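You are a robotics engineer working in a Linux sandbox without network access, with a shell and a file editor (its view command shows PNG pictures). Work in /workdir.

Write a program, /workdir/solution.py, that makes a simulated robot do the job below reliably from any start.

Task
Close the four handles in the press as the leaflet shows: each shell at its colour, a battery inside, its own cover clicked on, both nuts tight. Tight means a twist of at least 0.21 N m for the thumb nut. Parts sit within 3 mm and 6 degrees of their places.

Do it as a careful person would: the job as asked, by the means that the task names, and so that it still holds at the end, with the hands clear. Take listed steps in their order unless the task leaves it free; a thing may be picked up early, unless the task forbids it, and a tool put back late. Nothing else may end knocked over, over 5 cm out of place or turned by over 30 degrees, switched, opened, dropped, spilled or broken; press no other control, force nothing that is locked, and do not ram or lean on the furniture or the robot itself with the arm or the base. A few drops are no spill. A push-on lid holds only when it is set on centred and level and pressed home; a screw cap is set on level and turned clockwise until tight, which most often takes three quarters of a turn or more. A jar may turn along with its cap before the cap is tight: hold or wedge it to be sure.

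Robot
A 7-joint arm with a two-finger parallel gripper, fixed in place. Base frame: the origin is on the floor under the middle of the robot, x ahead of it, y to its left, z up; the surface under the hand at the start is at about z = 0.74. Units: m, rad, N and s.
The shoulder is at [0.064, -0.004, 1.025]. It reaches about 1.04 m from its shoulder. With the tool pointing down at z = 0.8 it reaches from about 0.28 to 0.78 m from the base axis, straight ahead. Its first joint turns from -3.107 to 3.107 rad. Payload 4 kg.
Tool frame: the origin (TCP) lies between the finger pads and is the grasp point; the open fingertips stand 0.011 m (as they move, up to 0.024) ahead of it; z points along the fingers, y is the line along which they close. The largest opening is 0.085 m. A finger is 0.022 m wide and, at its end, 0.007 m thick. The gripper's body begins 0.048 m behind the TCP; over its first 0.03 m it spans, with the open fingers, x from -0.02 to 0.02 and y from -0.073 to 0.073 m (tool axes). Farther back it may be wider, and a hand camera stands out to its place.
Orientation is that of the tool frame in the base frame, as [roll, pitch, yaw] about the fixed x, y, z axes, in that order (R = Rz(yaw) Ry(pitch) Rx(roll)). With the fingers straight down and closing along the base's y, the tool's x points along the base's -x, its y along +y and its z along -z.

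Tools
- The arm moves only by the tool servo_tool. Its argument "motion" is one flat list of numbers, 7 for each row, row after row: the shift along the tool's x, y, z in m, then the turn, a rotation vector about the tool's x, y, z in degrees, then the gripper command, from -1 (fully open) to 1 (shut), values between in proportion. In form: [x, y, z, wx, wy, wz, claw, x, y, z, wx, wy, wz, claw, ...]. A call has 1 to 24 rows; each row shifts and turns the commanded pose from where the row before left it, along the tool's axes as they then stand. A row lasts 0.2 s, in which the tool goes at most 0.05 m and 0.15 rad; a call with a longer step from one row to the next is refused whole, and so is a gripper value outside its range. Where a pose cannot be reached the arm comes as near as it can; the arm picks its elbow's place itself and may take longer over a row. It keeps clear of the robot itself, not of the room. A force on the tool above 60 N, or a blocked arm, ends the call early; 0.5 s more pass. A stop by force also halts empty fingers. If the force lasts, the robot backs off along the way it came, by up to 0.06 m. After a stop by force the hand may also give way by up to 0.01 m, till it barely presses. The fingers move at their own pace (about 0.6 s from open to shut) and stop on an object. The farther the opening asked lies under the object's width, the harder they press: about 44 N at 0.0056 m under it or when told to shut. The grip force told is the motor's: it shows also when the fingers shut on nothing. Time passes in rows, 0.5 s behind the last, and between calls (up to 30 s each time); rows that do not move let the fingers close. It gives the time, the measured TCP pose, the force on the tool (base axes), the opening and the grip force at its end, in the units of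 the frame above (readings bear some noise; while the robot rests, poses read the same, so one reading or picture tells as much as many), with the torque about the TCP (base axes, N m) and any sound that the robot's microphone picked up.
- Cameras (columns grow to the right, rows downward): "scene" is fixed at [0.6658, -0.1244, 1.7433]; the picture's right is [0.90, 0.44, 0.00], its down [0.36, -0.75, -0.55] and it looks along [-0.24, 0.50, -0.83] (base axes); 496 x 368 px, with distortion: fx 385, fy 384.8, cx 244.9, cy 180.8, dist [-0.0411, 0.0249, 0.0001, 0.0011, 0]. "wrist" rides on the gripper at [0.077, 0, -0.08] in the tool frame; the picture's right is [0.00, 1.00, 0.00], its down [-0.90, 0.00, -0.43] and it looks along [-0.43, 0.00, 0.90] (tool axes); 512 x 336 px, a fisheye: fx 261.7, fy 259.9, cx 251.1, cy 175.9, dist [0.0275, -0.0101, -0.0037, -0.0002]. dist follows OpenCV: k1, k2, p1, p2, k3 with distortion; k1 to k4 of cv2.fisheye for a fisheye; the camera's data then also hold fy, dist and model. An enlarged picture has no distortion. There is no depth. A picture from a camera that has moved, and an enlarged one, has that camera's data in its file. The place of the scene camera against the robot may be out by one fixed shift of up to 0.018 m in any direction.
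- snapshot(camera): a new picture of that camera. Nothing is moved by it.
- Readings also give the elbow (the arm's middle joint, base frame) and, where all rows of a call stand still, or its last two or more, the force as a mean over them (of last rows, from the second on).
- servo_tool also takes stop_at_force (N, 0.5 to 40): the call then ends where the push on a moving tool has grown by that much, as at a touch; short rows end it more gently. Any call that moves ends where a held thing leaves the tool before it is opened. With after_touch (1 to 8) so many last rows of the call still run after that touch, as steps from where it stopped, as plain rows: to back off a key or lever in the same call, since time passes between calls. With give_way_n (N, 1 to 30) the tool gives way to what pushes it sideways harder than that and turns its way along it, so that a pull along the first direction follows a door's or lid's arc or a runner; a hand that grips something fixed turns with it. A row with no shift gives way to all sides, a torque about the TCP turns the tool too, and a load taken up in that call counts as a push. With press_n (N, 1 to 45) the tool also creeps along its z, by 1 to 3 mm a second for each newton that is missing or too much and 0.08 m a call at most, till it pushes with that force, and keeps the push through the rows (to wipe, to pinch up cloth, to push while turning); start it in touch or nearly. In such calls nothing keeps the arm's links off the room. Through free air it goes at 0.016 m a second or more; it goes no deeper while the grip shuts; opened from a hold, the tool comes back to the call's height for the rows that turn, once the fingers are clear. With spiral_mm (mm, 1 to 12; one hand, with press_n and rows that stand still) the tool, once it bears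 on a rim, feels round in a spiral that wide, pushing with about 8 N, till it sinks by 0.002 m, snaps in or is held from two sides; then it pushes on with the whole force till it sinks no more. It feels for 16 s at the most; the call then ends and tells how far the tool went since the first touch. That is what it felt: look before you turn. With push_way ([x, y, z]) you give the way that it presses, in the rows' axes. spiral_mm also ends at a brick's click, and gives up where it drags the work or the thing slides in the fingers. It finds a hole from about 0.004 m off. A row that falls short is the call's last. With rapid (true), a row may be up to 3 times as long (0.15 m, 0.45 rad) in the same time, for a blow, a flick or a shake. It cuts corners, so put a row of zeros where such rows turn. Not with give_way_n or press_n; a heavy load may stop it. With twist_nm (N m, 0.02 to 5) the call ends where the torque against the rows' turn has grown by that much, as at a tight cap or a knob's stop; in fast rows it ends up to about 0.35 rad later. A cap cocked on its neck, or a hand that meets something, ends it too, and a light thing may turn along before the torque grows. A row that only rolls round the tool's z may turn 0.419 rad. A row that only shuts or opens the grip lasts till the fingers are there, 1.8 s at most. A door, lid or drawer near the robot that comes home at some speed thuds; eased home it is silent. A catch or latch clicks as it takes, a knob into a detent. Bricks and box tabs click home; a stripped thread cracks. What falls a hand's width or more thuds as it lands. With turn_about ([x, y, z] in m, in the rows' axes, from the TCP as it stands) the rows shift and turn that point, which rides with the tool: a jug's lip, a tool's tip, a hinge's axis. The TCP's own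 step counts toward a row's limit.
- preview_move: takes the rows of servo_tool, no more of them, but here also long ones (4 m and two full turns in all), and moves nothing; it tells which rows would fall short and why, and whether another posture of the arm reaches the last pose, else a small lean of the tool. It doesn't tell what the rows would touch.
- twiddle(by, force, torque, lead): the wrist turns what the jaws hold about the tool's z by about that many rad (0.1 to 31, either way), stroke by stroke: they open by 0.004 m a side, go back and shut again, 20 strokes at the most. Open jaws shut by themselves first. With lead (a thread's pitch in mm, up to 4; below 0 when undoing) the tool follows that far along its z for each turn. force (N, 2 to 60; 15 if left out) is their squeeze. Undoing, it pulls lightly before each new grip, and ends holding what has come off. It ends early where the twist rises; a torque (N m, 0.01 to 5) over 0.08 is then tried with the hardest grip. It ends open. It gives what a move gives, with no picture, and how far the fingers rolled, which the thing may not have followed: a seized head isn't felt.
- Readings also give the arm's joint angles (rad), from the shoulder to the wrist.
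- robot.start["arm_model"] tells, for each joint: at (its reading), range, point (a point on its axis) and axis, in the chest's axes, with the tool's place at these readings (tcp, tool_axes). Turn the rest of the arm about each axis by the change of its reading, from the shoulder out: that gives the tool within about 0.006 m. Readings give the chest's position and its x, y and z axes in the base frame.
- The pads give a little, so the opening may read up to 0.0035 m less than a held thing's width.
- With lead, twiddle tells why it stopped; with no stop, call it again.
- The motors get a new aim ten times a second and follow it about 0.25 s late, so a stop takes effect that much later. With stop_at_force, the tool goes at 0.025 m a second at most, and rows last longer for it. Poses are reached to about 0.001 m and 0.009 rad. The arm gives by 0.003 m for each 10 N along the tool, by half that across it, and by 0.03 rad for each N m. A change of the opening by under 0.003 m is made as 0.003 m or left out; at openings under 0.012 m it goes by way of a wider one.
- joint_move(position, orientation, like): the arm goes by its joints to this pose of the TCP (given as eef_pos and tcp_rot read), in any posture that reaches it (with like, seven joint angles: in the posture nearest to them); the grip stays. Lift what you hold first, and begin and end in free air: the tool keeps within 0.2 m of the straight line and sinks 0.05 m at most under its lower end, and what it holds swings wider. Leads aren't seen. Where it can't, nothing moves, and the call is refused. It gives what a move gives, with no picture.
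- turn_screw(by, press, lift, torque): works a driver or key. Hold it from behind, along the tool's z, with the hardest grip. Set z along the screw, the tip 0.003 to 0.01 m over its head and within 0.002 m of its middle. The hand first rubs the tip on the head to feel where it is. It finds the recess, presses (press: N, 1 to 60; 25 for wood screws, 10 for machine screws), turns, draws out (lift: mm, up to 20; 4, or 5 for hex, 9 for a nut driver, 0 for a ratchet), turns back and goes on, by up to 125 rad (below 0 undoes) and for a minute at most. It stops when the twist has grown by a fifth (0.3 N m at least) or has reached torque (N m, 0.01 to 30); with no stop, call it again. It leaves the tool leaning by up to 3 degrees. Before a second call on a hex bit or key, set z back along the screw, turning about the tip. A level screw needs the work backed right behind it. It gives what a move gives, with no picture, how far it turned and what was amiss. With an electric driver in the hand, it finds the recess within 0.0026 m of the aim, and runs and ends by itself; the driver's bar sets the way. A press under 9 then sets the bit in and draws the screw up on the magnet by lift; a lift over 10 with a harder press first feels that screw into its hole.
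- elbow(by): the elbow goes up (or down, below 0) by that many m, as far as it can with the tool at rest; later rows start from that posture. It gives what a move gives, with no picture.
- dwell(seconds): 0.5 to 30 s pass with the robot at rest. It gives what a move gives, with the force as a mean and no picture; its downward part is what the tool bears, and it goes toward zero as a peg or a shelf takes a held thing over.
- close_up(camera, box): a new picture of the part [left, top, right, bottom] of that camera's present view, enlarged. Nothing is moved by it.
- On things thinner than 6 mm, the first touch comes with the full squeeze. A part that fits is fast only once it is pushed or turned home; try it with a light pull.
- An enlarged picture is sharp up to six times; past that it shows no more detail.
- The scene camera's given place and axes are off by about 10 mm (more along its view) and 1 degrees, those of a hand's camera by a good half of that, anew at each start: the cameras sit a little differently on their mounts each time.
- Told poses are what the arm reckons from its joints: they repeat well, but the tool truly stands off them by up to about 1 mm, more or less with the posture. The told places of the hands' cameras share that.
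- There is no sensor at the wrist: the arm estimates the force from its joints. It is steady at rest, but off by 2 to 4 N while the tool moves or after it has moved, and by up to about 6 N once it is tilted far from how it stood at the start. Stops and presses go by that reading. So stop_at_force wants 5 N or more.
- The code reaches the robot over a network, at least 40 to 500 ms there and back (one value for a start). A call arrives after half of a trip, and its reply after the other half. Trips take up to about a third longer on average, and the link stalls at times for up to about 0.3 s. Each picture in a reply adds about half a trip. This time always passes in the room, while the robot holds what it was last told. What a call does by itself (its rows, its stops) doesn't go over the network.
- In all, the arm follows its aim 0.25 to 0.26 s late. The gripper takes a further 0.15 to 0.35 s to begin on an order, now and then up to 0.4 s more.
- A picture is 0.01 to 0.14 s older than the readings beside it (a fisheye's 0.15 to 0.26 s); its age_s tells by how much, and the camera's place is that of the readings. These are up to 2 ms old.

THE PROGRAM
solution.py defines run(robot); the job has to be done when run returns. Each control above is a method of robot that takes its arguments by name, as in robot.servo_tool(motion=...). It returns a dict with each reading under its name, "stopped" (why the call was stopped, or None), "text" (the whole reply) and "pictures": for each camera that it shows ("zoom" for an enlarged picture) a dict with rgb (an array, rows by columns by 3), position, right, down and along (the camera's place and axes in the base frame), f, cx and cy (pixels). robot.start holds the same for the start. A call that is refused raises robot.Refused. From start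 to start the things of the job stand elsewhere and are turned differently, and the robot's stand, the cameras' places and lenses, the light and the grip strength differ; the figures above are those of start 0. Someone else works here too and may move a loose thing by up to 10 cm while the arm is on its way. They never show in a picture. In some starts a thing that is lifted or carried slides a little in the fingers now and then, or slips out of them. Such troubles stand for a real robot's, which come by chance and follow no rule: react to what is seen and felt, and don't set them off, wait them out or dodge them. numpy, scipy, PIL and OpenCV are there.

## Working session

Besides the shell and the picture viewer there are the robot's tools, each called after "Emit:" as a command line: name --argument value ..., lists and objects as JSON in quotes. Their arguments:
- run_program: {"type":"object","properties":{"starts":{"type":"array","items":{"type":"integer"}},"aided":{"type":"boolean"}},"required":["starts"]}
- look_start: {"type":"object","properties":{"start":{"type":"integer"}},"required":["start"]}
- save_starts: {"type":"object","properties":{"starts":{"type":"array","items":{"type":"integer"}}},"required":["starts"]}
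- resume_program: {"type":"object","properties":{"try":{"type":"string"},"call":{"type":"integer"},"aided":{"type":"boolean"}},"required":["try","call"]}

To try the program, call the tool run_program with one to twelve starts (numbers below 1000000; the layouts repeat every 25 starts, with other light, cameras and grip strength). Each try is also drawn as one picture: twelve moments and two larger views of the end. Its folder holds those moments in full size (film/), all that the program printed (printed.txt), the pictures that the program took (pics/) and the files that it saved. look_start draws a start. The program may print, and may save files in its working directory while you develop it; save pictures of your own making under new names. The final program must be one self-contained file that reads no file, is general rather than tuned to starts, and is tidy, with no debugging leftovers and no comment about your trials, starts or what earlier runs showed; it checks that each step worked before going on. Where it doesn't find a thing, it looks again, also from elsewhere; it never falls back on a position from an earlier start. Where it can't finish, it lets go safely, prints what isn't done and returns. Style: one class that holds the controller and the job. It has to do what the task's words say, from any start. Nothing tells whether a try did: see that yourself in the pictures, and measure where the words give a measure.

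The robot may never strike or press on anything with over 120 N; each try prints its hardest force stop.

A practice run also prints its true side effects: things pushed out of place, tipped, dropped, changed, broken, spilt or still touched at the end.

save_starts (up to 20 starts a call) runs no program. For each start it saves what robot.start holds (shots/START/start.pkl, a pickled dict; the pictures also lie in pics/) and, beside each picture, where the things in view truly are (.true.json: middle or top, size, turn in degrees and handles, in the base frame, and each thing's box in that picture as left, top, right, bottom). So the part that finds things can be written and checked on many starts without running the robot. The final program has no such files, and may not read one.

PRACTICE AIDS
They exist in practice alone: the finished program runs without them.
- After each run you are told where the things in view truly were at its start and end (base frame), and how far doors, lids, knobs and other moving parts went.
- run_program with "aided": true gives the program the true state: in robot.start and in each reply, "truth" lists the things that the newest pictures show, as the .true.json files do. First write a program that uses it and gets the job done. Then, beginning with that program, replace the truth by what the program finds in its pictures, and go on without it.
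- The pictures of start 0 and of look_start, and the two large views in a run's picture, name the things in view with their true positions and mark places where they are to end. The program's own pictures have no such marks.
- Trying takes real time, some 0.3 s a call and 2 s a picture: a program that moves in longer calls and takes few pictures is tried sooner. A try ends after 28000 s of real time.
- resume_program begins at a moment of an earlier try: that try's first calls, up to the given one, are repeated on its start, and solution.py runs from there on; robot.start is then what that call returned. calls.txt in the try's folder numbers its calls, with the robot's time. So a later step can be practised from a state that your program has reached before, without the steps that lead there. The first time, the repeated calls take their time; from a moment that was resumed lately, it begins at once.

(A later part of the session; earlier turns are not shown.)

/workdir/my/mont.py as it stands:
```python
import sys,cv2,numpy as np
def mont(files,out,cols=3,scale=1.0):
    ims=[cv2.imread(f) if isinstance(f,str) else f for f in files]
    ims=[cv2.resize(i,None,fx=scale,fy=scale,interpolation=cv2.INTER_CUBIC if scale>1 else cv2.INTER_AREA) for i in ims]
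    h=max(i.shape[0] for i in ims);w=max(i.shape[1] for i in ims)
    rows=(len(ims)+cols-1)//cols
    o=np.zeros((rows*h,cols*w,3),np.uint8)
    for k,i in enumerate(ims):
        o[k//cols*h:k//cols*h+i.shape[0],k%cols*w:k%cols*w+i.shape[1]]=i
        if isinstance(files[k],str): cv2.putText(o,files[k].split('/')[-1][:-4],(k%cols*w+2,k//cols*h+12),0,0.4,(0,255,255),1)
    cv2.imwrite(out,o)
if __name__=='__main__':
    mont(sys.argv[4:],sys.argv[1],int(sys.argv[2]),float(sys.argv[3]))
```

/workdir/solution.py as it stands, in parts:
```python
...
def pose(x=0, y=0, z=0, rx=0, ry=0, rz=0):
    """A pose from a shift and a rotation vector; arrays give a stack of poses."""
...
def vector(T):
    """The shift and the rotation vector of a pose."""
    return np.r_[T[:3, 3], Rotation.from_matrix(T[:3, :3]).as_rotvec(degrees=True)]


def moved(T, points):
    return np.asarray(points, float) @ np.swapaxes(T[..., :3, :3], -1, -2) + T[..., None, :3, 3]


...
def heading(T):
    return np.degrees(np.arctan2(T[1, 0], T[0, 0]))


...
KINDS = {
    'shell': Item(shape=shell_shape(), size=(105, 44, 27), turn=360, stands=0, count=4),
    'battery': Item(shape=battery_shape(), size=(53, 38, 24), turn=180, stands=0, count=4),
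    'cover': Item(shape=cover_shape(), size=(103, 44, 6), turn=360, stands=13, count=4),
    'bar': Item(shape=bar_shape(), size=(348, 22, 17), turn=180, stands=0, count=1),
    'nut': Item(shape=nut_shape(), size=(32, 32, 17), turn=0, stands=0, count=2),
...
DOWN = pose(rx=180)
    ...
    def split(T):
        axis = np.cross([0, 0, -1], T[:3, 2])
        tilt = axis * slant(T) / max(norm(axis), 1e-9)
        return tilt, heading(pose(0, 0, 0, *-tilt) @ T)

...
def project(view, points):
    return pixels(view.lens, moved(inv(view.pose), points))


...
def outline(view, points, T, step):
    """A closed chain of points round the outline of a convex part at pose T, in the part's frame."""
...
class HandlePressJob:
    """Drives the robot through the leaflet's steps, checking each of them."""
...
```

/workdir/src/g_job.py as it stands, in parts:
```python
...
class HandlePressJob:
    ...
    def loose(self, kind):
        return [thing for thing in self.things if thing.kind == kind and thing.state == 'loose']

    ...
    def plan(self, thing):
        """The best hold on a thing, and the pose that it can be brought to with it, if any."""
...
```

```bash
cd /workdir; ls my runs; cat my/dev.py; ls runs/009_start0 runs/009_start0/pics | head -40; cat shots/0/pics/*scene.true.json | head -c 2500
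```

```text
my:
D2.npy
ba0.py
chk3.py
dev.py
dev_survey.py
ex1.pkl
ex2.pkl
ex3.pkl
ex4.pkl
exlib.py
lib.py
m.png
m2.png
mont.py
o.txt
o1.py
o2.py
o2.txt
o3.py
o4.py
parts0.py
pfit.py
pq.pkl
pq1.pkl
pq2.pkl
press0.py
press1.py
press2.py
scenes.png
sq.pkl
summ.py
t1.py
t2.py
t3.py
t4.py
t5.py
t6.py
wrists.png

runs:
002_start1
003_start1
004_start2
005_start2
006_start2
007_start2
008_start2
009_start0
009_start1
009_start10
009_start3
009_start4
009_start9
import sys,time,pickle,json,glob,re
sys.dont_write_bytecode=True
for f in sorted(glob.glob('/workdir/src/*.py')): exec(compile(open(f).read(),f,'exec'))
np.set_printoptions(precision=2,suppress=True,linewidth=190)
def truth(s):
    th={}
    for c in('scene','wrist'):
        for t in json.load(open(f'/workdir/shots/{s%25}/pics/000_{c}.true.json'))['things']: th[(t['name'],tuple(t['centre']))]=t
    o=[]
    for t in th.values():
        k=[k for k in KINDS if k in t['name'].replace('cover rest','')]
        if k: o.append(Item(kind=k[0],name=t['name'],pose=pose(*np.array(t['centre'][:2])*1e3,t['foot_top_z'][0]*1e3,rz=t['yaw'])))
    return o
def fingers(v,tool,w):
    grow=np.array([-1,1,0,0,0,1]);return without(v,[moved(tool,block(*b+grow)) for b in finger_blocks(w)])
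def draw(v,items,scale=2):
    im=cv2.resize(np.ascontiguousarray(v.lens['rgb'][:,:,::-1]),None,fx=scale,fy=scale,interpolation=cv2.INTER_CUBIC)
    h=cv2.resize(v.hidden,None,fx=scale,fy=scale,interpolation=cv2.INTER_NEAREST);im[h>0]=im[h>0]*0.7+np.array([60,0,0])
    for shape,T in items:
        for P,c in shape:
            uv=(project(v,moved(T,outline(v,P,T,3)))+0.5)*scale-0.5
            cv2.polylines(im,[np.int32(uv*16)],True,(0,0,255),1,cv2.LINE_AA,4)
    return im
from mont import mont
runs/009_start0:
cal.pkl
calls.txt
film
film.png
pics
printed.txt
solution.py
survey.pkl

runs/009_start0/pics:
000_scene.json
000_scene.png
000_wrist.json
000_wrist.png
004_wrist.json
004_wrist.png
006_wrist.json
006_wrist.png
009_wrist.json
009_wrist.png
011_wrist.json
011_wrist.png
014_wrist.json
014_wrist.png
016_wrist.json
016_wrist.png
019_wrist.json
019_wrist.png
{"time_s": 0.0, "things": [{"name": "pink handle shell", "centre": [0.37, 0.768, 0.754], "size": [0.105, 0.044, 0.027], "yaw": 104.0, "tilt": 0, "foot_top_z": [0.74, 0.767], "box": [271, 97, 289, 125]}, {"name": "battery pack", "centre": [0.279, 0.455, 0.752], "size": [0.053, 0.038, 0.024], "yaw": 18.0, "tilt": 0, "foot_top_z": [0.74, 0.764], "box": [204, 160, 223, 175]}, {"name": "green handle shell", "centre": [0.215, 0.639, 0.754], "size": [0.105, 0.044, 0.027], "yaw": 34.0, "tilt": 0, "foot_top_z": [0.74, 0.767], "box": [228, 111, 239, 127]}, {"name": "battery pack", "centre": [0.332, 0.409, 0.752], "size": [0.053, 0.038, 0.024], "yaw": 53.0, "tilt": 0, "foot_top_z": [0.74, 0.764], "box": [212, 176, 232, 195]}, {"name": "yellow handle shell", "centre": [0.226, 0.834, 0.754], "size": [0.105, 0.044, 0.027], "yaw": 105.0, "tilt": 0, "foot_top_z": [0.74, 0.767], "box": [242, 73, 259, 98]}, {"name": "battery pack",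 "centre": [0.402, 0.368, 0.752], "size": [0.053, 0.038, 0.024], "yaw": -133.0, "tilt": 0, "foot_top_z": [0.74, 0.764], "box": [227, 196, 247, 214]}, {"name": "blue handle shell", "centre": [0.126, 0.551, 0.754], "size": [0.105, 0.044, 0.027], "yaw": -88.0, "tilt": 0, "foot_top_z": [0.74, 0.767], "box": [173, 120, 189, 140]}, {"name": "battery pack", "centre": [0.465, 0.281, 0.752], "size": [0.053, 0.038, 0.024], "yaw": 61.0, "tilt": 0, "foot_top_z": [0.74, 0.764], "box": [232, 228, 255, 249]}, {"name": "clamp bar", "centre": [0.276, 0.317, 0.748], "size": [0.348, 0.022, 0.017], "yaw": -46.0, "tilt": 0, "foot_top_z": [0.74, 0.757], "box": [173, 155, 210, 258]}, {"name": "pink handle cover", "centre": [0.58, 0.158, 0.756], "size": [0.102, 0.044, 0.006], "yaw": 45.0, "tilt": 0, "foot_top_z": [0.753, 0.759], "box": [242, 282, 285, 312]}, {"name": "green handle cover", "centre": [0.683, 0.26, 0.756], "size": [0.102, 0.044, 0.006], "yaw": 45.0, "tilt": 0, "foot_top_z": [0.753, 0.759], "box": [294, 265, 337, 293]}, {"name": "yellow handle cover", "centre": [0.527, 0.212, 0.756], "size": [0.102, 0.044, 0.006], "yaw": 45.0, "tilt": 0, "foot_top_z": [0.753, 0.759], "box": [233, 256, 275, 283]}, {"name": "blue handle cover", "centre": [0.629, 0.314, 0.756], "size": [0.102, 0.044, 0.006], "yaw": 45.0, "tilt": 0, "foot_top_z": [0.753, 0.759], "box": [283, 239, 324, 266]}, {"name": "thumb nut", "centre": [0.115, 0.748, 0.748], "size": [0.032, 0.032, 0.017], "yaw": -132.0, "tilt": 0, "foot_top_z": [0.74, 0.757]}, {"name": "thumb nut", "centre": [0.88, 0.256, 0.
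```

```bash
cd /workdir; cat > my/dev_log.py <<'EOF'


# ================= development logging (never part of the final program)
import time as _time, traceback as _tb, pickle as _pk
np.set_printoptions(precision=1, suppress=True, linewidth=200)
_log = open('log.txt', 'w')
_S = Item(n=0, t=0, depth=0, job=None, truth=None, cpu=0)
def L(*a):
    print(f'{_S.n:4d} {_S.t:6.1f} ' + '  ' * _S.depth + ' '.join(str(x) for x in a), file=_log, flush=True)
def _rel(T):
    j = _S.job
    if T is None: return None
    if j is None or j.press is None: return vector(T)
    P = inv(j.press) @ T
    if P[2, 2] < 0: P = P @ DOWN
    h = heading(P)
    return np.r_[P[:3, 3], vector(pose(rz=-h) @ P)[3:5], h]
def _s(x):
    if isinstance(x, np.ndarray) and x.shape == (4, 4): return str(_rel(x))
    if isinstance(x, Item):
        if hasattr(x, 'lens'): return 'view'
        if hasattr(x, 'kind'): return f'<{x.colour} {x.kind} {x.state} {_rel(x.pose)}>'
        if hasattr(x, 'thing'): return f'plan({_s(x.thing)} hold={vector(x.hold.pose @ DOWN)} h={x.hold.height} open={x.hold.opening} goal={x.goal is not None} cost={x.cost:.1f})'
        if hasattr(x, 'cost'): return 'noplan'
    if isinstance(x, float): return f'{x:.2f}'
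    return str(x)[:120]
class _Proxy:
    def __init__(s, r): s.r = r; s.start = r.start; s.Refused = r.Refused
    def __getattr__(s, name):
        f = getattr(s.r, name)
        def g(**k):
            try: o = f(**k)
            except Exception as e:
                _S.n += 1; L('REFUSED', name, str(e)[:300]); raise
            _S.n += 1; _S.t = o.get('time', _S.t)
            if o.get('truth'): _S.truth = o['truth']
            kk = {a: b for a, b in k.items() if a not in ('motion', 'position', 'orientation', 'like', 'camera')}
            if 'eef_pos' in o:
                T = pose(*1000 * np.array(o['eef_pos']) + _S.job.bias); T[:3, :3] = Rotation.from_euler('xyz', o['tcp_rot']).as_matrix()
                L('.', name[:5], len(k.get('motion', [])) // 7 or '', kk or '', _rel(T), f"w={1000*o['grip_width']:.1f} F={np.array(o['contact_force'])} q3={o['joint angles'][2]:.2f}",
                  *[f'{a}={o[a]}' for a in o if o[a] is not None and a not in ('time','eef_pos','tcp_rot','contact_force','moment','grip_width','grip_force','joint angles','elbow','chest position','chest axes','text','pictures','truth')])
            else: L('.', name, kk or '')
            return o
        return g
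def _wrap(name):
    f = getattr(HandlePressJob, name)
    def g(self, *a, **k):
        quiet = name in ('plan', 'holding', 'press_shift', 'free_spot', 'measure_in_hand', 'inspect', 'take_note', 'forget', 'observe')
        if not quiet: L('>', name, *map(_s, a))
        _S.depth += 1; t = _time.process_time()
        before = self.held.in_hand if name == 'measure_in_hand' else None
        try: o = f(self, *a, **k)
        finally: _S.depth -= 1
        t = f'({_time.process_time() - t:.1f}s)'
        if name == 'holding':
            if not o: L('! NOT HOLDING')
        elif name == 'press_shift': L('press_shift', vector(inv(self.press) @ o @ self.press))
        elif name == 'measure_in_hand':
            L('in_hand', o, 'change', vector(inv(before) @ self.held.in_hand), 'vs plan', vector(self.held.hold.pose @ self.held.in_hand), _last[0], t)
            _draw(a[0], [(KINDS[self.held.kind].shape, a[0].tool @ self.held.in_hand)], 'hand')
        elif name == 'inspect':
            L('inspect', a[0], None if o is None else vector(inv(a[1]) @ o), _last[0], t)
            if o is not None: _draw(_last[1], [(KINDS[a[0]].shape, o)], 'seat')
        elif name in ('take_note', 'forget'): L(name, _s(a[0]))
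        elif name == 'observe': L('observe', t, {k: len(self.loose(k)) for k in KINDS})
        else: L('<', name, _s(o), t)
        return o
    setattr(HandlePressJob, name, g)
_last = [None, None]
_ff = fine_fit
def fine_fit(views, *a, **k):
    o = _ff(views, *a, **k); _last[0] = f'share={o.share:.2f} shown={o.shown:.2f}'; _last[1] = views[0]
    return o
def _draw(v, items, tag):
    im = np.ascontiguousarray(v.lens['rgb'][:, :, ::-1]).copy()
    for shape, T in items:
        for P, c in shape:
            cv2.polylines(im, [np.int32(project(v, moved(T, outline(v, P, T, 3))) * 16)], True, (0, 0, 255), 1, cv2.LINE_AA, 4)
    cv2.imwrite(f'o_{_S.n:03d}_{tag}.jpg', im)
for _n in DEV_WRAP if 'DEV_WRAP' in globals() else ('survey search plan free_spot measure_bar take holding lose measure_in_hand press_shift release set_aside insert inspect sits click tighten fit_one observe take_note forget swing').split():
    if hasattr(HandlePressJob, _n): _wrap(_n)
def run(robot):
    job = HandlePressJob(_Proxy(robot)); _S.job = job
    try: job.run()
    except Exception:
        L(_tb.format_exc()); print(_tb.format_exc()[-600:])
    finally:
        L('press', None if job.press is None else vector(job.press), 'mount', vector(job.mount), 'bias', job.bias)
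        for t in job.things: L(_s(t))
        _pk.dump({k: v for k, v in vars(job).items() if k not in ('robot', 'state')}, open('job.pkl', 'wb'))
EOF
cat > my/build.sh <<'EOF'
#!/bin/sh
cd /workdir; if [ "$1" = final ]; then cat src/*.py > solution.py; else cat src/*.py my/dev_log.py > solution.py; fi; python3 -B -c "import ast;ast.parse(open('solution.py').read())"; wc -l solution.py
EOF
chmod +x my/build.sh; my/build.sh
```

```text
1408 solution.py
```

Emit:
run_program --starts '[0,2]'

```text
start 0: the program ran to its end; ended at 1117 s after 407 calls; force stops 1, the hardest at 74 N; side effects: none; picture: runs/010_start0/film.png
truly, at the start (base frame, m): pink handle shell middle [0.37, 0.768, 0.754], turned 104.0 degrees; battery pack middle [0.279, 0.455, 0.752], turned 18.0 degrees; green handle shell middle [0.215, 0.639, 0.754], turned 34.0 degrees; battery pack middle [0.332, 0.409, 0.752], turned 53.0 degrees; yellow handle shell middle [0.226, 0.834, 0.754], turned 105.0 degrees; battery pack middle [0.402, 0.368, 0.752], turned -133.0 degrees; blue handle shell middle [0.126, 0.551, 0.754], turned -88.0 degrees; battery pack middle [0.465, 0.281, 0.752], turned 61.0 degrees; clamp bar middle [0.276, 0.317, 0.748], turned -46.0 degrees; pink handle cover middle [0.58, 0.158, 0.756], turned 45.0 degrees; green handle cover middle [0.683, 0.26, 0.756], turned 45.0 degrees; yellow handle cover middle [0.527, 0.212, 0.756], turned 45.0 degrees; blue handle cover middle [0.629, 0.314, 0.756], turned 45.0 degrees; thumb nut middle [0.115, 0.748, 0.748], turned -132.0 degrees; thumb nut middle [0.88, 0.256, 0.748], turned 2.0 degrees; cover rest middle [0.606, 0.237, 0.746], turned -45.0 degrees
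truly, at the end (base frame, m): pink handle shell middle [0.38, 0.558, 0.767], turned 45.0 degrees; green handle shell middle [0.43, 0.509, 0.767], turned 45.0 degrees; yellow handle shell middle [0.479, 0.458, 0.767], turned 45.0 degrees; blue handle shell middle [0.53, 0.409, 0.767], turned 45.0 degrees; clamp bar middle [0.447, 0.475, 0.796], turned -45.0 degrees; pink handle cover middle [0.38, 0.557, 0.784], turned 45.0 degrees; green handle cover middle [0.429, 0.508, 0.784], turned 45.0 degrees; yellow handle cover middle [0.479, 0.457, 0.784], turned 45.0 degrees; blue handle cover middle [0.529, 0.408, 0.784], turned 45.0 degrees; thumb nut middle [0.558, 0.363, 0.813], turned 174.0 degrees; thumb nut middle [0.334, 0.586, 0.813], turned 41.0 degrees; cover rest middle [0.606, 0.237, 0.746], turned -45.0 degrees; leaflet middle [0.668, 0.625, 0.873], turned -38.0 degrees
Stopped, as a nut was not found. Not done: 1 x nut

start 2: the program ran to its end; ended at 1014 s after 387 calls; force stops 0; side effects: none; picture: runs/010_start2/film.png
truly, at the start (base frame, m): pink handle shell middle [0.659, 0.219, 0.754], turned 84.0 degrees; battery pack middle [0.449, -0.097, 0.752], turned 90.0 degrees; green handle shell middle [0.458, 0.271, 0.754], turned -96.0 degrees; battery pack middle [0.447, 0.095, 0.752], turned 54.0 degrees; yellow handle shell middle [0.578, 0.391, 0.754], turned 109.0 degrees; battery pack middle [0.43, 0.016, 0.752], turned -75.0 degrees; blue handle shell middle [0.371, 0.41, 0.754], turned -171.0 degrees; battery pack middle [0.383, -0.401, 0.752], turned 147.0 degrees; clamp bar middle [0.357, 0.012, 0.748], turned 97.0 degrees; pink handle cover middle [0.467, -0.306, 0.756], turned 2.0 degrees; green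 handle cover middle [0.611, -0.302, 0.756], turned 2.0 degrees; yellow handle cover middle [0.465, -0.23, 0.756], turned 2.0 degrees; blue handle cover middle [0.609, -0.226, 0.756], turned 2.0 degrees; thumb nut middle [0.499, 0.445, 0.748], turned 176.0 degrees; thumb nut middle [0.532, -0.425, 0.748], turned 78.0 degrees; cover rest middle [0.539, -0.266, 0.746], turned -88.0 degrees
truly, at the end (base frame, m): pink handle shell middle [0.563, 0.125, 0.767], turned 0.0 degrees; green handle shell middle [0.563, 0.055, 0.767], turned 0.0 degrees; yellow handle shell middle [0.564, -0.014, 0.767], turned 0.0 degrees; blue handle shell middle [0.564, -0.085, 0.767], turned 0.0 degrees; clamp bar middle [0.552, 0.021, 0.796], turned 90.0 degrees; pink handle cover middle [0.562, 0.125, 0.784], turned 0.0 degrees; green handle cover middle [0.562, 0.055, 0.784], turned 0.0 degrees; yellow handle cover middle [0.563, -0.014, 0.784], turned 0.0 degrees; blue handle cover middle [0.563, -0.085, 0.784], turned 0.0 degrees; thumb nut middle [0.551, -0.138, 0.813], turned 112.0 degrees; thumb nut middle [0.551, 0.178, 0.817], turned 0.0 degrees; cover rest middle [0.539, -0.266, 0.746], turned -88.0 degrees; leaflet middle [0.814, 0.088, 0.873], turned -86.0 degrees
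Stopped, as a nut was not found. Not done: 1 x nut
```

```bash
cd /workdir; grep -v ' \. ' runs/010_start2/log.txt | cut -c1-200 | grep -v '< plan\|> swing\|< swing\|release\|> take\|< fit_one\|> insert\|> sits' | head -230
```

```text
   0    0.0 > survey
  15   26.2     take_note <green shell loose [-97.2 250.5 -13.6   0.    0.  -95.6]>
  15   26.2     take_note <yellow shell loose [ 22.5 371.8 -13.6   0.    0.  109.3]>
  15   26.2     take_note <pink shell loose [103.8 198.9 -13.6   0.    0.   83.9]>
  15   26.2     take_note <black battery loose [-108.1   74.   -13.6    0.     0.    54.6]>
  15   26.2   observe (8.3s) {'shell': 3, 'battery': 1, 'cover': 0, 'bar': 0, 'nut': 0}
  15   26.2     take_note <black battery loose [-105.8 -117.   -13.6    0.     0.    89.2]>
  15   26.2     take_note <green cover loose [  55.7 -322.3   -0.7    0.     0.     2.1]>
  15   26.2     take_note <blue cover loose [  53.8 -246.5   -0.7    0.     0.     2.3]>
  15   26.2     take_note <yellow cover loose [ -90.7 -249.1   -0.7    0.     0.     0.4]>
  15   26.2     take_note <pink cover loose [ -87.8 -325.5   -0.7    0.     0.     1. ]>
  15   26.2     take_note <black nut loose [ -23.2 -445.   -13.6    0.     0.     0.1]>
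  15   26.2   observe (8.3s) {'shell': 3, 'battery': 2, 'cover': 4, 'bar': 0, 'nut': 1}
  15   26.2     take_note <black battery loose [-124.8   -3.8  -13.6    0.     0.   106. ]>
  15   26.2   observe (7.2s) {'shell': 3, 'battery': 3, 'cover': 4, 'bar': 0, 'nut': 1}
  15   26.2 < survey None (26.0s)
  15   26.2 > fit_one plan(<yellow shell loose [ 22.5 371.8 -13.6   0.    0.  109.3]> hold=[-10.    0.   30.7  -0.    0.    0. ] h=9 open=64 goal=True cost=0.4)
  17   55.1     observe (4.8s) {'shell': 3, 'battery': 3, 'cover': 4, 'bar': 0, 'nut': 1}
  21   65.7   < take plan(<yellow shell held [ 21.9 372.5 -13.1   0.    0.  109.3]> hold=[-10.    0.   30.7  -0.    0.    0. ] h=9 open=64 goal=True cost=0.4) (5.0s)
  23   70.0     in_hand True change [-0.6 -0.2 -0.6  0.3  0.6  0.1] vs plan [-0.9 -0.2 -1.8  0.3  0.6  0.1] share=0.92 shown=0.77 (0.0s)
  23   70.0     press_shift [ 0.1 -0.2  0.4  0.   0.   0. ]
  25   73.8   < insert True (0.2s)
  28   78.0       press_shift [ 0.  -0.1  0.3  0.   0.   0. ]
  28   78.0     inspect shell [0.2 0.4 0.5 0.  0.2 0.3] share=0.87 shown=1.00 (0.1s)
  28   78.0   < sits True (0.1s)
  28   78.0 > fit_one plan(<green shell loose [-97.2 250.5 -13.6   0.    0.  -95.6]> hold=[-10.    0.   30.7  -0.    0.    0. ] h=9 open=64 goal=True cost=1.3)
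  32   84.9     observe (4.6s) {'shell': 2, 'battery': 3, 'cover': 4, 'bar': 0, 'nut': 1}
  36   95.4   < take plan(<green shell held [-97.6 249.5 -13.3   0.    0.  -95.9]> hold=[-10.    0.   30.7  -0.    0.    0. ] h=9 open=64 goal=True cost=1.3) (4.8s)
  38   99.3     in_hand True change [-0.2  0.  -1.2  0.1  0.9 -0.1] vs plan [-0.3  0.  -1.3  0.1  0.9 -0.1] share=0.90 shown=0.77 (0.0s)
  38   99.3     press_shift [ 0.1 -0.2  0.2  0.   0.  -0. ]
  40  103.0   < insert True (0.2s)
  43  106.7       press_shift [ 0.1 -0.2  0.1  0.   0.   0. ]
  43  106.7     inspect shell [0.2 0.2 0.5 0.  0.2 0.2] share=0.86 shown=1.00 (0.1s)
  43  106.7   < sits True (0.1s)
  43  106.7 > fit_one plan(<pink shell loose [103.7 199.2 -13.6   0.    0.   83.9]> hold=[-10.    0.   40.7  -0.    0.    0. ] h=19 open=64 goal=True cost=4.3)
  47  114.1     observe (3.9s) {'shell': 1, 'battery': 3, 'cover': 4, 'bar': 0, 'nut': 1}
  51  123.6   < take plan(<pink shell held [103.2 199.8 -13.3   0.    0.   84. ]> hold=[-10.    0.   40.7  -0.    0.    0. ] h=19 open=64 goal=True cost=4.3) (4.2s)
  53  127.2     in_hand True change [-0.5  0.  -0.8  0.1  0.6  0.1] vs plan [-0.3  0.  -1.6  0.1  0.6  0.1] share=0.91 shown=0.81 (0.0s)
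  53  127.2     press_shift [ 0.1 -0.4 -0.2  0.   0.   0. ]
  55  131.0   < insert True (0.1s)
  58  134.6       press_shift [ 0.2 -0.1  0.2  0.   0.  -0. ]
  58  134.6     inspect shell [-0.5  0.   0.4 -0.   0.2 -0. ] share=0.88 shown=1.00 (0.1s)
  58  134.6   < sits True (0.1s)
  58  134.6 > search shell
  60  136.8     take_note <red bar loose [-197.4   -7.9  -13.6    0.     0.    96.6]>
  60  136.8   observe (5.8s) {'shell': 0, 'battery': 3, 'cover': 4, 'bar': 1, 'nut': 1}
  62  144.4   observe (5.6s) {'shell': 0, 'battery': 3, 'cover': 4, 'bar': 1, 'nut': 1}
  64  151.5   observe (6.0s) {'shell': 0, 'battery': 3, 'cover': 4, 'bar': 1, 'nut': 1}
  66  159.4   observe (6.1s) {'shell': 0, 'battery': 3, 'cover': 4, 'bar': 1, 'nut': 1}
  68  166.9   observe (6.0s) {'shell': 0, 'battery': 3, 'cover': 4, 'bar': 1, 'nut': 1}
  70  175.6     take_note <black nut loose [-56.6 425.2 -13.6   0.    0.    0.1]>
  70  175.6   observe (6.0s) {'shell': 0, 'battery': 3, 'cover': 4, 'bar': 1, 'nut': 2}
  72  183.8     take_note <blue shell loose [-184.7  389.5  -13.6    0.     0.  -170.8]>
  72  183.8   observe (5.8s) {'shell': 1, 'battery': 3, 'cover': 4, 'bar': 1, 'nut': 2}
  72  183.8 < search None (41.7s)
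  72  183.8 > fit_one plan(<blue shell loose [-184.7  389.5  -13.6    0.     0.  -170.8]> hold=[-10.    0.   40.7  -0.    0.    0. ] h=19 open=64 goal=True cost=5.4)
  76  196.8     observe (3.8s) {'shell': 1, 'battery': 3, 'cover': 4, 'bar': 1, 'nut': 2}
  80  206.7   < take plan(<blue shell held [-185.6  389.1  -13.4    0.     0.  -170.8]> hold=[-10.    0.   40.7  -0.    0.    0. ] h=19 open=64 goal=True cost=5.4) (4.2s)
  83  213.5     in_hand True change [-0.2  0.  -0.8  0.2  0.5 -0.1] vs plan [-0.2  0.  -0.9  0.2  0.5 -0.1] share=0.95 shown=0.81 (0.0s)
  83  213.5     press_shift [-0.1  0.1 -0.2  0.   0.   0. ]
  85  217.3   < insert True (0.1s)
  88  221.1       press_shift [ 0.2  0.   0.2  0.   0.  -0. ]
  88  221.1     inspect shell [ 0.5  0.3  0.4  0.   0.2 -0. ] share=0.88 shown=1.00 (0.1s)
  88  221.1   < sits True (0.1s)
  88  221.1 > fit_one plan(<black battery loose [-124.9   -4.1  -13.6    0.     0.   105.3]> hold=[ -0.   -0.   34.5  -0.   -0.  180. ] h=12 open=58 goal=True cost=0.5)
  92  229.4     observe (3.0s) {'shell': 0, 'battery': 3, 'cover': 4, 'bar': 1, 'nut': 2}
  96  238.1   < take plan(<black battery held [-125.2   -4.2  -13.6    0.     0.   105.3]> hold=[ -0.   -0.   34.5  -0.   -0.  180. ] h=12 open=58 goal=True cost=0.5) (3.2s)
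  98  241.4     in_hand True change [-1.  -0.1 -0.1 -0.1  0.   0.1] vs plan [-0.7 -0.1 -0.3 -0.1  0.   0.1] share=1.00 shown=1.00 (0.0s)
  98  241.4     press_shift [ 0.1 -0.1 -0.1  0.   0.  -0. ]
 100  244.2   < insert True (0.1s)
 103  247.5       press_shift [0.1 0.1 0.2 0.  0.  0. ]
 103  247.5     inspect battery [ 1.   1.   0.1 -0.3  0.   0.3] share=1.00 shown=1.00 (0.1s)
 103  247.5   < sits True (0.1s)
 103  247.5 > fit_one plan(<black battery loose [-107.9   74.7  -13.6    0.     0.    53.9]> hold=[ 0.   0.  34.5 -0.   0.   0. ] h=12 open=58 goal=True cost=0.8)
 107  253.7     observe (2.8s) {'shell': 0, 'battery': 2, 'cover': 4, 'bar': 1, 'nut': 2}
 111  262.3   < take plan(<black battery held [-107.9   74.9  -13.6    0.     0.    54.2]> hold=[ 0.   0.  34.5 -0.   0.   0. ] h=12 open=58 goal=True cost=0.8) (3.1s)
 113  265.2     in_hand True change [-0.2  0.  -0.1 -0.   0.3  0.1] vs plan [-0.5  0.  -0.2 -0.   0.3  0.1] share=1.00 shown=1.00 (0.0s)
 113  265.2     press_shift [-0.  -0.   0.1  0.   0.   0. ]
 115  268.0   < insert True (0.1s)
 118  271.2       press_shift [0.2 0.1 0.  0.  0.  0. ]
 118  271.2     inspect battery [-0.   0.3  0.  -0.1  0.1 -1.2] share=1.00 shown=1.00 (0.1s)
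 118  271.2   < sits True (0.1s)
 118  271.2 > fit_one plan(<black battery loose [-105.7 -117.2  -13.6    0.     0.    89.7]> hold=[ -0.   -0.   34.5  -0.   -0.  180. ] h=12 open=58 goal=True cost=1.1)
 122  278.3     observe (3.1s) {'shell': 0, 'battery': 1, 'cover': 4, 'bar': 1, 'nut': 2}
 126  286.8   < take plan(<black battery held [-106.4 -117.2  -13.6    0.     0.    89.7]> hold=[ -0.   -0.   34.5  -0.   -0.  180. ] h=12 open=58 goal=True cost=1.1) (3.3s)
 128  290.4     in_hand True change [-0.6  0.1  0.4 -0.1  0.2  0.2] vs plan [-0.2  0.1  0.2 -0.1  0.2  0.2] share=1.00 shown=1.00 (0.0s)
 128  290.4     press_shift [ 0.1 -0.2  0.3  0.   0.   0. ]
 130  293.2   < insert True (0.1s)
 133  296.7       press_shift [0.1 0.  0.1 0.  0.  0. ]
 133  296.7     inspect battery [-0.7  0.4  0.1 -0.1 -0.1  1.8] share=1.00 shown=1.00 (0.1s)
 133  296.7   < sits True (0.1s)
 133  296.7 > search battery
 135  298.7   observe (4.7s) {'shell': 0, 'battery': 0, 'cover': 4, 'bar': 1, 'nut': 2}
 137  304.6   observe (4.9s) {'shell': 0, 'battery': 0, 'cover': 4, 'bar': 1, 'nut': 2}
 139  311.5   observe (5.2s) {'shell': 0, 'battery': 0, 'cover': 4, 'bar': 1, 'nut': 2}
 141  318.8   observe (5.2s) {'shell': 0, 'battery': 0, 'cover': 4, 'bar': 1, 'nut': 2}
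 143  325.4   observe (4.8s) {'shell': 0, 'battery': 0, 'cover': 4, 'bar': 1, 'nut': 2}
 145  333.2   observe (4.9s) {'shell': 0, 'battery': 0, 'cover': 4, 'bar': 1, 'nut': 2}
 147  340.0   observe (4.9s) {'shell': 0, 'battery': 0, 'cover': 4, 'bar': 1, 'nut': 2}
 149  348.9   observe (4.6s) {'shell': 0, 'battery': 0, 'cover': 4, 'bar': 1, 'nut': 2}
 151  355.2     take_note <black battery loose [-172.1 -420.7  -13.6    0.     0.   146.6]>
 151  355.2   observe (5.0s) {'shell': 0, 'battery': 1, 'cover': 4, 'bar': 1, 'nut': 2}
 151  355.2 < search None (44.7s)
 151  355.2 > fit_one plan(<black battery loose [-172.1 -420.7  -13.6    0.     0.   146.6]> hold=[ -0.   -0.   34.5  -0.   -0.  180. ] h=12 open=58 goal=True cost=0.0)
 153  361.4     observe (3.5s) {'shell': 0, 'battery': 1, 'cover': 4, 'bar': 1, 'nut': 2}
 157  370.4   < take plan(<black battery held [-171.8 -420.6  -13.6    0.     0.   146.4]> hold=[ -0.   -0.   34.5  -0.   -0.  180. ] h=12 open=58 goal=True cost=0.0) (3.7s)
 159  374.2     in_hand True change [ 0.3  0.1 -0.2  0.2 -0.1 -0.6] vs plan [ 1.   0.1  0.1  0.2 -0.1 -0.6] share=1.00 shown=1.00 (0.0s)
 159  374.2     press_shift [ 0.  -0.3  0.1  0.   0.   0.1]
 161  377.1   < insert True (0.1s)
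 164  380.6       press_shift [ 0.2  0.1 -0.1  0.   0.   0. ]
 164  380.6     inspect battery [-0.5  0.4  0.1 -0.1 -0.1  1.6] share=1.00 shown=1.00 (0.1s)
 164  380.6   < sits True (0.1s)
 164  380.6 > fit_one plan(<blue cover loose [  53.2 -246.8   -1.     0.     0.     1.5]> hold=[-5.   0.  19.7 -0.   0.   0. ] h=-2 open=62 goal=True cost=0.3)
 166  384.0     observe (3.5s) {'shell': 0, 'battery': 0, 'cover': 4, 'bar': 1, 'nut': 2}
 170  392.9   < take plan(<blue cover held [  53.1 -246.2   -1.9    0.     0.     1.5]> hold=[-5.   0.  19.7 -0.   0.   0. ] h=-2 open=62 goal=True cost=0.3) (3.7s)
 172  395.1     in_hand True change [ 0.5 -0.1  0.7 -0.3 -0.3 -0.2] vs plan [-0.  -0.1  0.6 -0.3 -0.3 -0.2] share=0.94 shown=0.72 (0.0s)
 172  395.1     press_shift [ 0.2 -0.1 -0.2  0.   0.  -0. ]
 174  397.9   < insert True (0.2s)
 177  401.7       press_shift [0.2 0.1 0.  0.  0.  0. ]
 177  401.7     inspect cover [ 0.5 -0.7  0.8 -0.1 -0.9  0. ] share=0.90 shown=0.87 (0.1s)
 177  401.7   < sits True (0.1s)
 177  401.7   > click <blue cover loose [   7.1 -105.4   28.    -0.1   -0.9    0. ]> [   6.6 -104.7   27.2    0.     0.     0. ]
 182  410.2   < click True (0.0s)
 182  410.2 > fit_one plan(<green cover loose [  55.  -322.6   -1.3    0.     0.     1.5]> hold=[-5.   0.  19.7 -0.   0.   0. ] h=-2 open=62 goal=True cost=0.3)
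 184  412.8     observe (3.9s) {'shell': 0, 'battery': 0, 'cover': 3, 'bar': 1, 'nut': 2}
 188  422.0   < take plan(<green cover held [  55.3 -322.1   -1.9    0.     0.     1.5]> hold=[-5.   0.  19.7 -0.   0.   0. ] h=-2 open=62 goal=True cost=0.3) (4.2s)
 190  425.1     in_hand True change [-0.1 -0.3  0.5 -0.3 -0.2 -0.2] vs plan [-0.2 -0.3  1.  -0.3 -0.2 -0.2] share=0.93 shown=0.72 (0.0s)
 190  425.1     press_shift [-0.  -0.1  0.1  0.   0.   0. ]
 192  427.8   < insert True (0.1s)
 195  431.4       press_shift [0.2 0.2 0.5 0.  0.  0. ]
 195  431.4     inspect cover [ 0.1  0.1  0.9 -0.2 -1.   0.3] share=0.93 shown=0.87 (0.1s)
 195  431.4   < sits True (0.1s)
 195  431.4   > click <green cover loose [ 6.3 35.3 28.1 -0.2 -1.   0.3]> [ 6.3 35.2 27.2  0.   0.   0. ]
 200  439.9   < click True (0.0s)
 200  439.9 > fit_one plan(<yellow cover loose [ -90.4 -250.5   -0.9    0.     0.     1.6]> hold=[-5.   0.  19.7 -0.   0.   0. ] h=-2 open=62 goal=True cost=0.3)
 202  442.9     observe (3.0s) {'shell': 0, 'battery': 0, 'cover': 2, 'bar': 1, 'nut': 2}
 206  451.0   < take plan(<yellow cover held [ -90.9 -250.3   -1.9    0.     0.     1.5]> hold=[-5.   0.  19.7 -0.   0.   0. ] h=-2 open=62 goal=True cost=0.3) (3.3s)
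 208  453.6     in_hand True change [ 0.1  0.2  0.7  0.1 -0.1  0.1] vs plan [ 0.4  0.2 -0.6  0.1 -0.1  0.1] share=0.92 shown=0.73 (0.0s)
 208  453.6     press_shift [0.1 0.2 0.2 0.  0.  0. ]
 210  456.4   < insert True (0.2s)
 213  460.2       press_shift [ 0.2 -0.   0.3  0.   0.   0. ]
 213  460.2     inspect cover [ 0.9  0.1  0.9 -0.3 -1.   0. ] share=0.89 shown=0.87 (0.1s)
 213  460.2   < sits True (0.1s)
 213  460.2   > click <yellow cover loose [  7.2 -34.5  28.1  -0.3  -1.    0. ]> [  6.3 -34.6  27.2   0.    0.    0. ]
 218  468.8   < click True (0.0s)
 218  468.8 > fit_one plan(<pink cover loose [ -89.2 -326.7   -1.3    0.     0.     1.5]> hold=[-5.   0.  19.7 -0.   0.   0. ] h=-2 open=62 goal=True cost=0.4)
 220  471.7     observe (3.2s) {'shell': 0, 'battery': 0, 'cover': 1, 'bar': 1, 'nut': 2}
 224  480.5   < take plan(<pink cover held [ -88.5 -326.1   -2.     0.     0.     1.5]> hold=[-5.   0.  19.7 -0.   0.   0. ] h=-2 open=62 goal=True cost=0.4) (3.4s)
 226  483.9     in_hand True change [ 0.1 -0.1  0.9 -0.1 -0.5 -0.1] vs plan [-0.1 -0.1  1.5 -0.1 -0.5 -0.1] share=0.92 shown=0.72 (0.0s)
 226  483.9     press_shift [-0.  -0.4  0.   0.   0.   0.1]
 228  486.7   < insert True (0.1s)
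 231  490.5       press_shift [0.3 0.1 0.2 0.  0.  0. ]
 231  490.5     inspect cover [ 0.5 -0.5  1.  -0.3 -0.9  0.1] share=0.91 shown=0.87 (0.1s)
 231  490.5   < sits True (0.1s)
 231  490.5   > click <pink cover loose [  6.1 104.5  28.2  -0.3  -0.9   0.1]> [  5.6 105.   27.2   0.    0.    0. ]
 236  498.6   < click True (0.0s)
 236  498.6 > fit_one plan(<red bar loose [-197.4   -7.9  -13.6    0.     0.    96.6]> hold=[ -0.   -0.   28.9  -0.   -0.  180. ] h=5 open=42 goal=True cost=0.6)
 236  498.6     > measure_bar <red bar loose [-197.4   -7.9  -13.6    0.     0.    96.6]>
 238  501.1       observe (1.2s) {'shell': 0, 'battery': 0, 'cover': 0, 'bar': 1, 'nut': 2}
 238  501.1     < measure_bar True (1.2s)
 240  505.8     observe (1.1s) {'shell': 0, 'battery': 0, 'cover': 0, 'bar': 1, 'nut': 2}
 245  514.1   < take plan(<red bar held [-198.2   -8.1  -14.6    0.     0.    96.6]> hold=[ -0.   -0.   28.9  -0.   -0.  180. ] h=5 open=42 goal=True cost=0.6) (2.6s)
 248  520.5     in_hand True change [-0.3  0.4 -4.6 -0.1  1.3  0. ] vs plan [-0.5  0.4 -4.7 -0.1  1.3  0. ] share=0.90 shown=0.26 (0.0s)
 248  520.5     press_shift [ 0.2  0.5  0.3  0.   0.  -0. ]
 253  526.7     in_hand True change [-1.  -0.   0.1  0.   5.1  0.1] vs plan [-1.5  0.3 -4.6 -0.1  6.5  0.1] share=0.88 shown=0.27 (0.0s)
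 253  526.7     press_shift [-0.   0.4  0.2  0.   0.  -0. ]
 258  532.7     in_hand True change [-0.2  0.1  0.9 -0.   1.2 -0.1] vs plan [-1.6  0.4 -3.7 -0.1  7.6  0. ] share=0.66 shown=0.21 (0.2s)
 258  532.7     press_shift [ 0.2  0.4  0.5  0.   0.  -0. ]
 263  538.9     in_hand True change [-0.2 -0.3  0.2  0.1  1.2  0. ] vs plan [-1.8  0.1 -3.5 -0.1  8.8  0. ] share=0.64 shown=0.19 (0.2s)
 263  538.9     press_shift [-0.   0.4  0.3  0.   0.   0. ]
 268  545.0     in_hand True change [-0.2  0.2  0.8 -0.   1.1 -0. ] vs plan [-1.9  0.3 -2.7 -0.1  9.9 -0. ] share=0.66 shown=0.23 (0.2s)
 268  545.0     press_shift [ 0.1  0.4  0.3  0.   0.  -0. ]
 271  549.8   < insert False (1.2s)
 271  549.8   > set_aside
 271  549.8     < free_spot [-185.   -15.   -13.6    0.     0.   -80. ] (0.4s)
 273  552.6     in_hand True change [-0.1 -0.2  0.8  0.   0.5  0. ] vs plan [-1.9  0.2 -1.9 -0.  10.4  0. ] share=0.98 shown=0.26 (0.0s)
 277  558.5   < set_aside None (0.5s)
 277  558.5 > fit_one plan(<red bar loose [-185.   -15.   -13.6    0.     0.   -80. ]> hold=[ 0.   0.  28.9 -0.   0.   0. ] h=5 open=42 goal=True cost=0.5)
 277  558.5     > measure_bar <red bar loose [-185.   -15.   -13.6    0.     0.   -80. ]>
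 279  562.4       observe (1.5s) {'shell': 0, 'battery': 0, 'cover': 0, 'bar': 1, 'nut': 2}
 279  562.4     < measure_bar True (1.5s)
 281  567.2     observe (1.2s) {'shell': 0, 'battery': 0, 'cover': 0, 'bar': 1, 'nut': 2}
 286  575.7   < take plan(<red bar held [-185.4  -14.3  -14.7    0.     0.   -79.8]> hold=[ 0.   0.  28.9 -0.   0.   0. ] h=5 open=42 goal=True cost=0.5) (3.0s)
 289  582.0     in_hand True change [ 0.2 -0.2 -4.5  0.1 -0.9 -0.1] vs plan [-0.1 -0.2 -4.   0.1 -0.9 -0.1] share=0.93 shown=0.25 (0.0s)
 289  582.0     press_shift [-0.   0.5  0.4  0.   0.  -0. ]
 291  585.2   < insert True (0.2s)
 293  588.6 > fit_one plan(<black nut loose [-56.  425.2 -13.5   0.    0.    0.1]> hold=[-0.   0.  26.2 -0.  -0.  45. ] h=3 open=52 goal=True cost=0.0)
 297  595.2     observe (0.0s) {'shell': 0, 'battery': 0, 'cover': 0, 'bar': 0, 'nut': 2}
 301  601.4   < take plan(<black nut held [-56.  425.5 -13.3   0.    0.    0.1]> hold=[-0.   0.  26.2 -0.  -0.  45. ] h=3 open=52 goal=True cost=0.0) (0.3s)
 303  605.4     in_hand True change [-0.5 -0.7 -0.6 -0.6  0.7 -0. ] vs plan [-0.5 -0.7 -0.9 -0.6  0.7 -0. ] share=0.67 shown=0.73 (0.2s)
 303  605.4     press_shift [-0.2 -0.   0.2  0.   0.   0.1]
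 305  608.4   < insert True (0.3s)
 305  608.4   > tighten [  -3.5 -158.3   84.9   -0.2   -1.   -15.1]
 310  804.3   < tighten True (0.1s)
 313  807.5       press_shift [-0.2  0.2 -0.   0.   0.  -0. ]
 313  807.5     inspect nut [ 0.2 -0.2  0.4  0.1  2.  -0. ] share=0.52 shown=1.00 (0.2s)
 313  807.5   < sits True (0.2s)
 313  807.5 > fit_one plan(<black nut loose [ -22.5 -444.2  -13.4    0.     0.     0.1]> hold=[  0.    0.   26.2  -0.    0.  -45. ] h=3 open=52 goal=True cost=0.0)
 315  810.4     observe (0.1s) {'shell': 0, 'battery': 0, 'cover': 0, 'bar': 0, 'nut': 1}
 319  816.9   < take plan(<black nut held [ -22.7 -445.1  -13.3    0.     0.     0.1]> hold=[  0.    0.   26.2  -0.    0.  -45. ] h=3 open=52 goal=True cost=0.0) (0.3s)
 321  821.1     in_hand True change [ 0.6 -0.2 -0.   0.   0.   0. ] vs plan [ 0.4 -0.   0.3  0.   0.   0. ] share=0.62 shown=0.73 (0.1s)
 321  821.1     press_shift [-0.6  0.  -0.2  0.   0.   0. ]
 323  824.1   < insert True (0.3s)
 323  824.1   > tighten [ -6.3 157.2  80.8  -0.1   0.4  15.1]
 335  937.5   < tighten False (0.1s)
 338  940.5       press_shift [-0.4 -0.4  0.   0.   0.  -0. ]
 338  940.5     inspect nut [ 2.3 -1.8  7.1  0.  -1.3 -0. ] share=0.78 shown=1.00 (0.2s)
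 338  940.5   < sits False (0.2s)
 338  940.5 > fit_one plan(<black nut loose [ -1.2 159.1  58.1   0.   -1.3  60. ]> hold=[  0.    0.   26.2  -0.    0.  -45. ] h=3 open=52 goal=True cost=0.0)
 342  947.4     observe (0.0s) {'shell': 0, 'battery': 0, 'cover': 0, 'bar': 0, 'nut': 1}
 346  953.5       > lose
 346  953.5         forget <black nut gone [ -1.9 159.1  58.2   0.   -1.3  60. ]>
 350  958.1         observe (0.0s) {'shell': 0, 'battery': 0, 'cover': 0, 'bar': 0, 'nut': 0}
 350  958.1       < lose None (0.1s)
 350  958.1     ! NOT HOLDING
 350  958.1   < take None (0.4s)
 350  958.1 > search nut
 352  959.9   observe (0.0s) {'shell': 0, 'battery': 0, 'cover': 0, 'bar': 0, 'nut': 0}
 354  962.1   observe (0.0s) {'shell': 0, 'battery': 0, 'cover': 0, 'bar': 0, 'nut': 0}
 356  964.7   observe (0.1s) {'shell': 0, 'battery': 0, 'cover': 0, 'bar': 0, 'nut': 0}
 358  967.9   observe (0.0s) {'shell': 0, 'battery': 0, 'cover': 0, 'bar': 0, 'nut': 0}
 360  970.5   observe (0.1s) {'shell': 0, 'battery': 0, 'cover': 0, 'bar': 0, 'nut': 0}
 362  974.5   observe (0.1s) {'shell': 0, 'battery': 0, 'cover': 0, 'bar': 0, 'nut': 0}
 364  977.2   observe (0.1s) {'shell': 0, 'battery': 0, 'cover': 0, 'bar': 0, 'nut': 0}
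 366  980.5   observe (0.1s) {'shell': 0, 'battery': 0, 'cover': 0, 'bar': 0, 'nut': 0}
 368  983.1   observe (0.1s) {'shell': 0, 'battery': 0, 'cover': 0, 'bar': 0, 'nut': 0}
 370  987.6   observe (0.0s) {'shell': 0, 'battery': 0, 'cover': 0, 'bar': 0, 'nut': 0}
 372  989.6   observe (0.0s) {'shell': 0, 'battery': 0, 'cover': 0, 'bar': 0, 'nut': 0}
 374  992.1   observe (0.1s) {'shell': 0, 'battery': 0, 'cover': 0, 'bar': 0, 'nut': 0}
 376  995.4   observe (0.0s) {'shell': 0, 'battery': 0, 'cover': 0, 'bar': 0, 'nut': 0}
```

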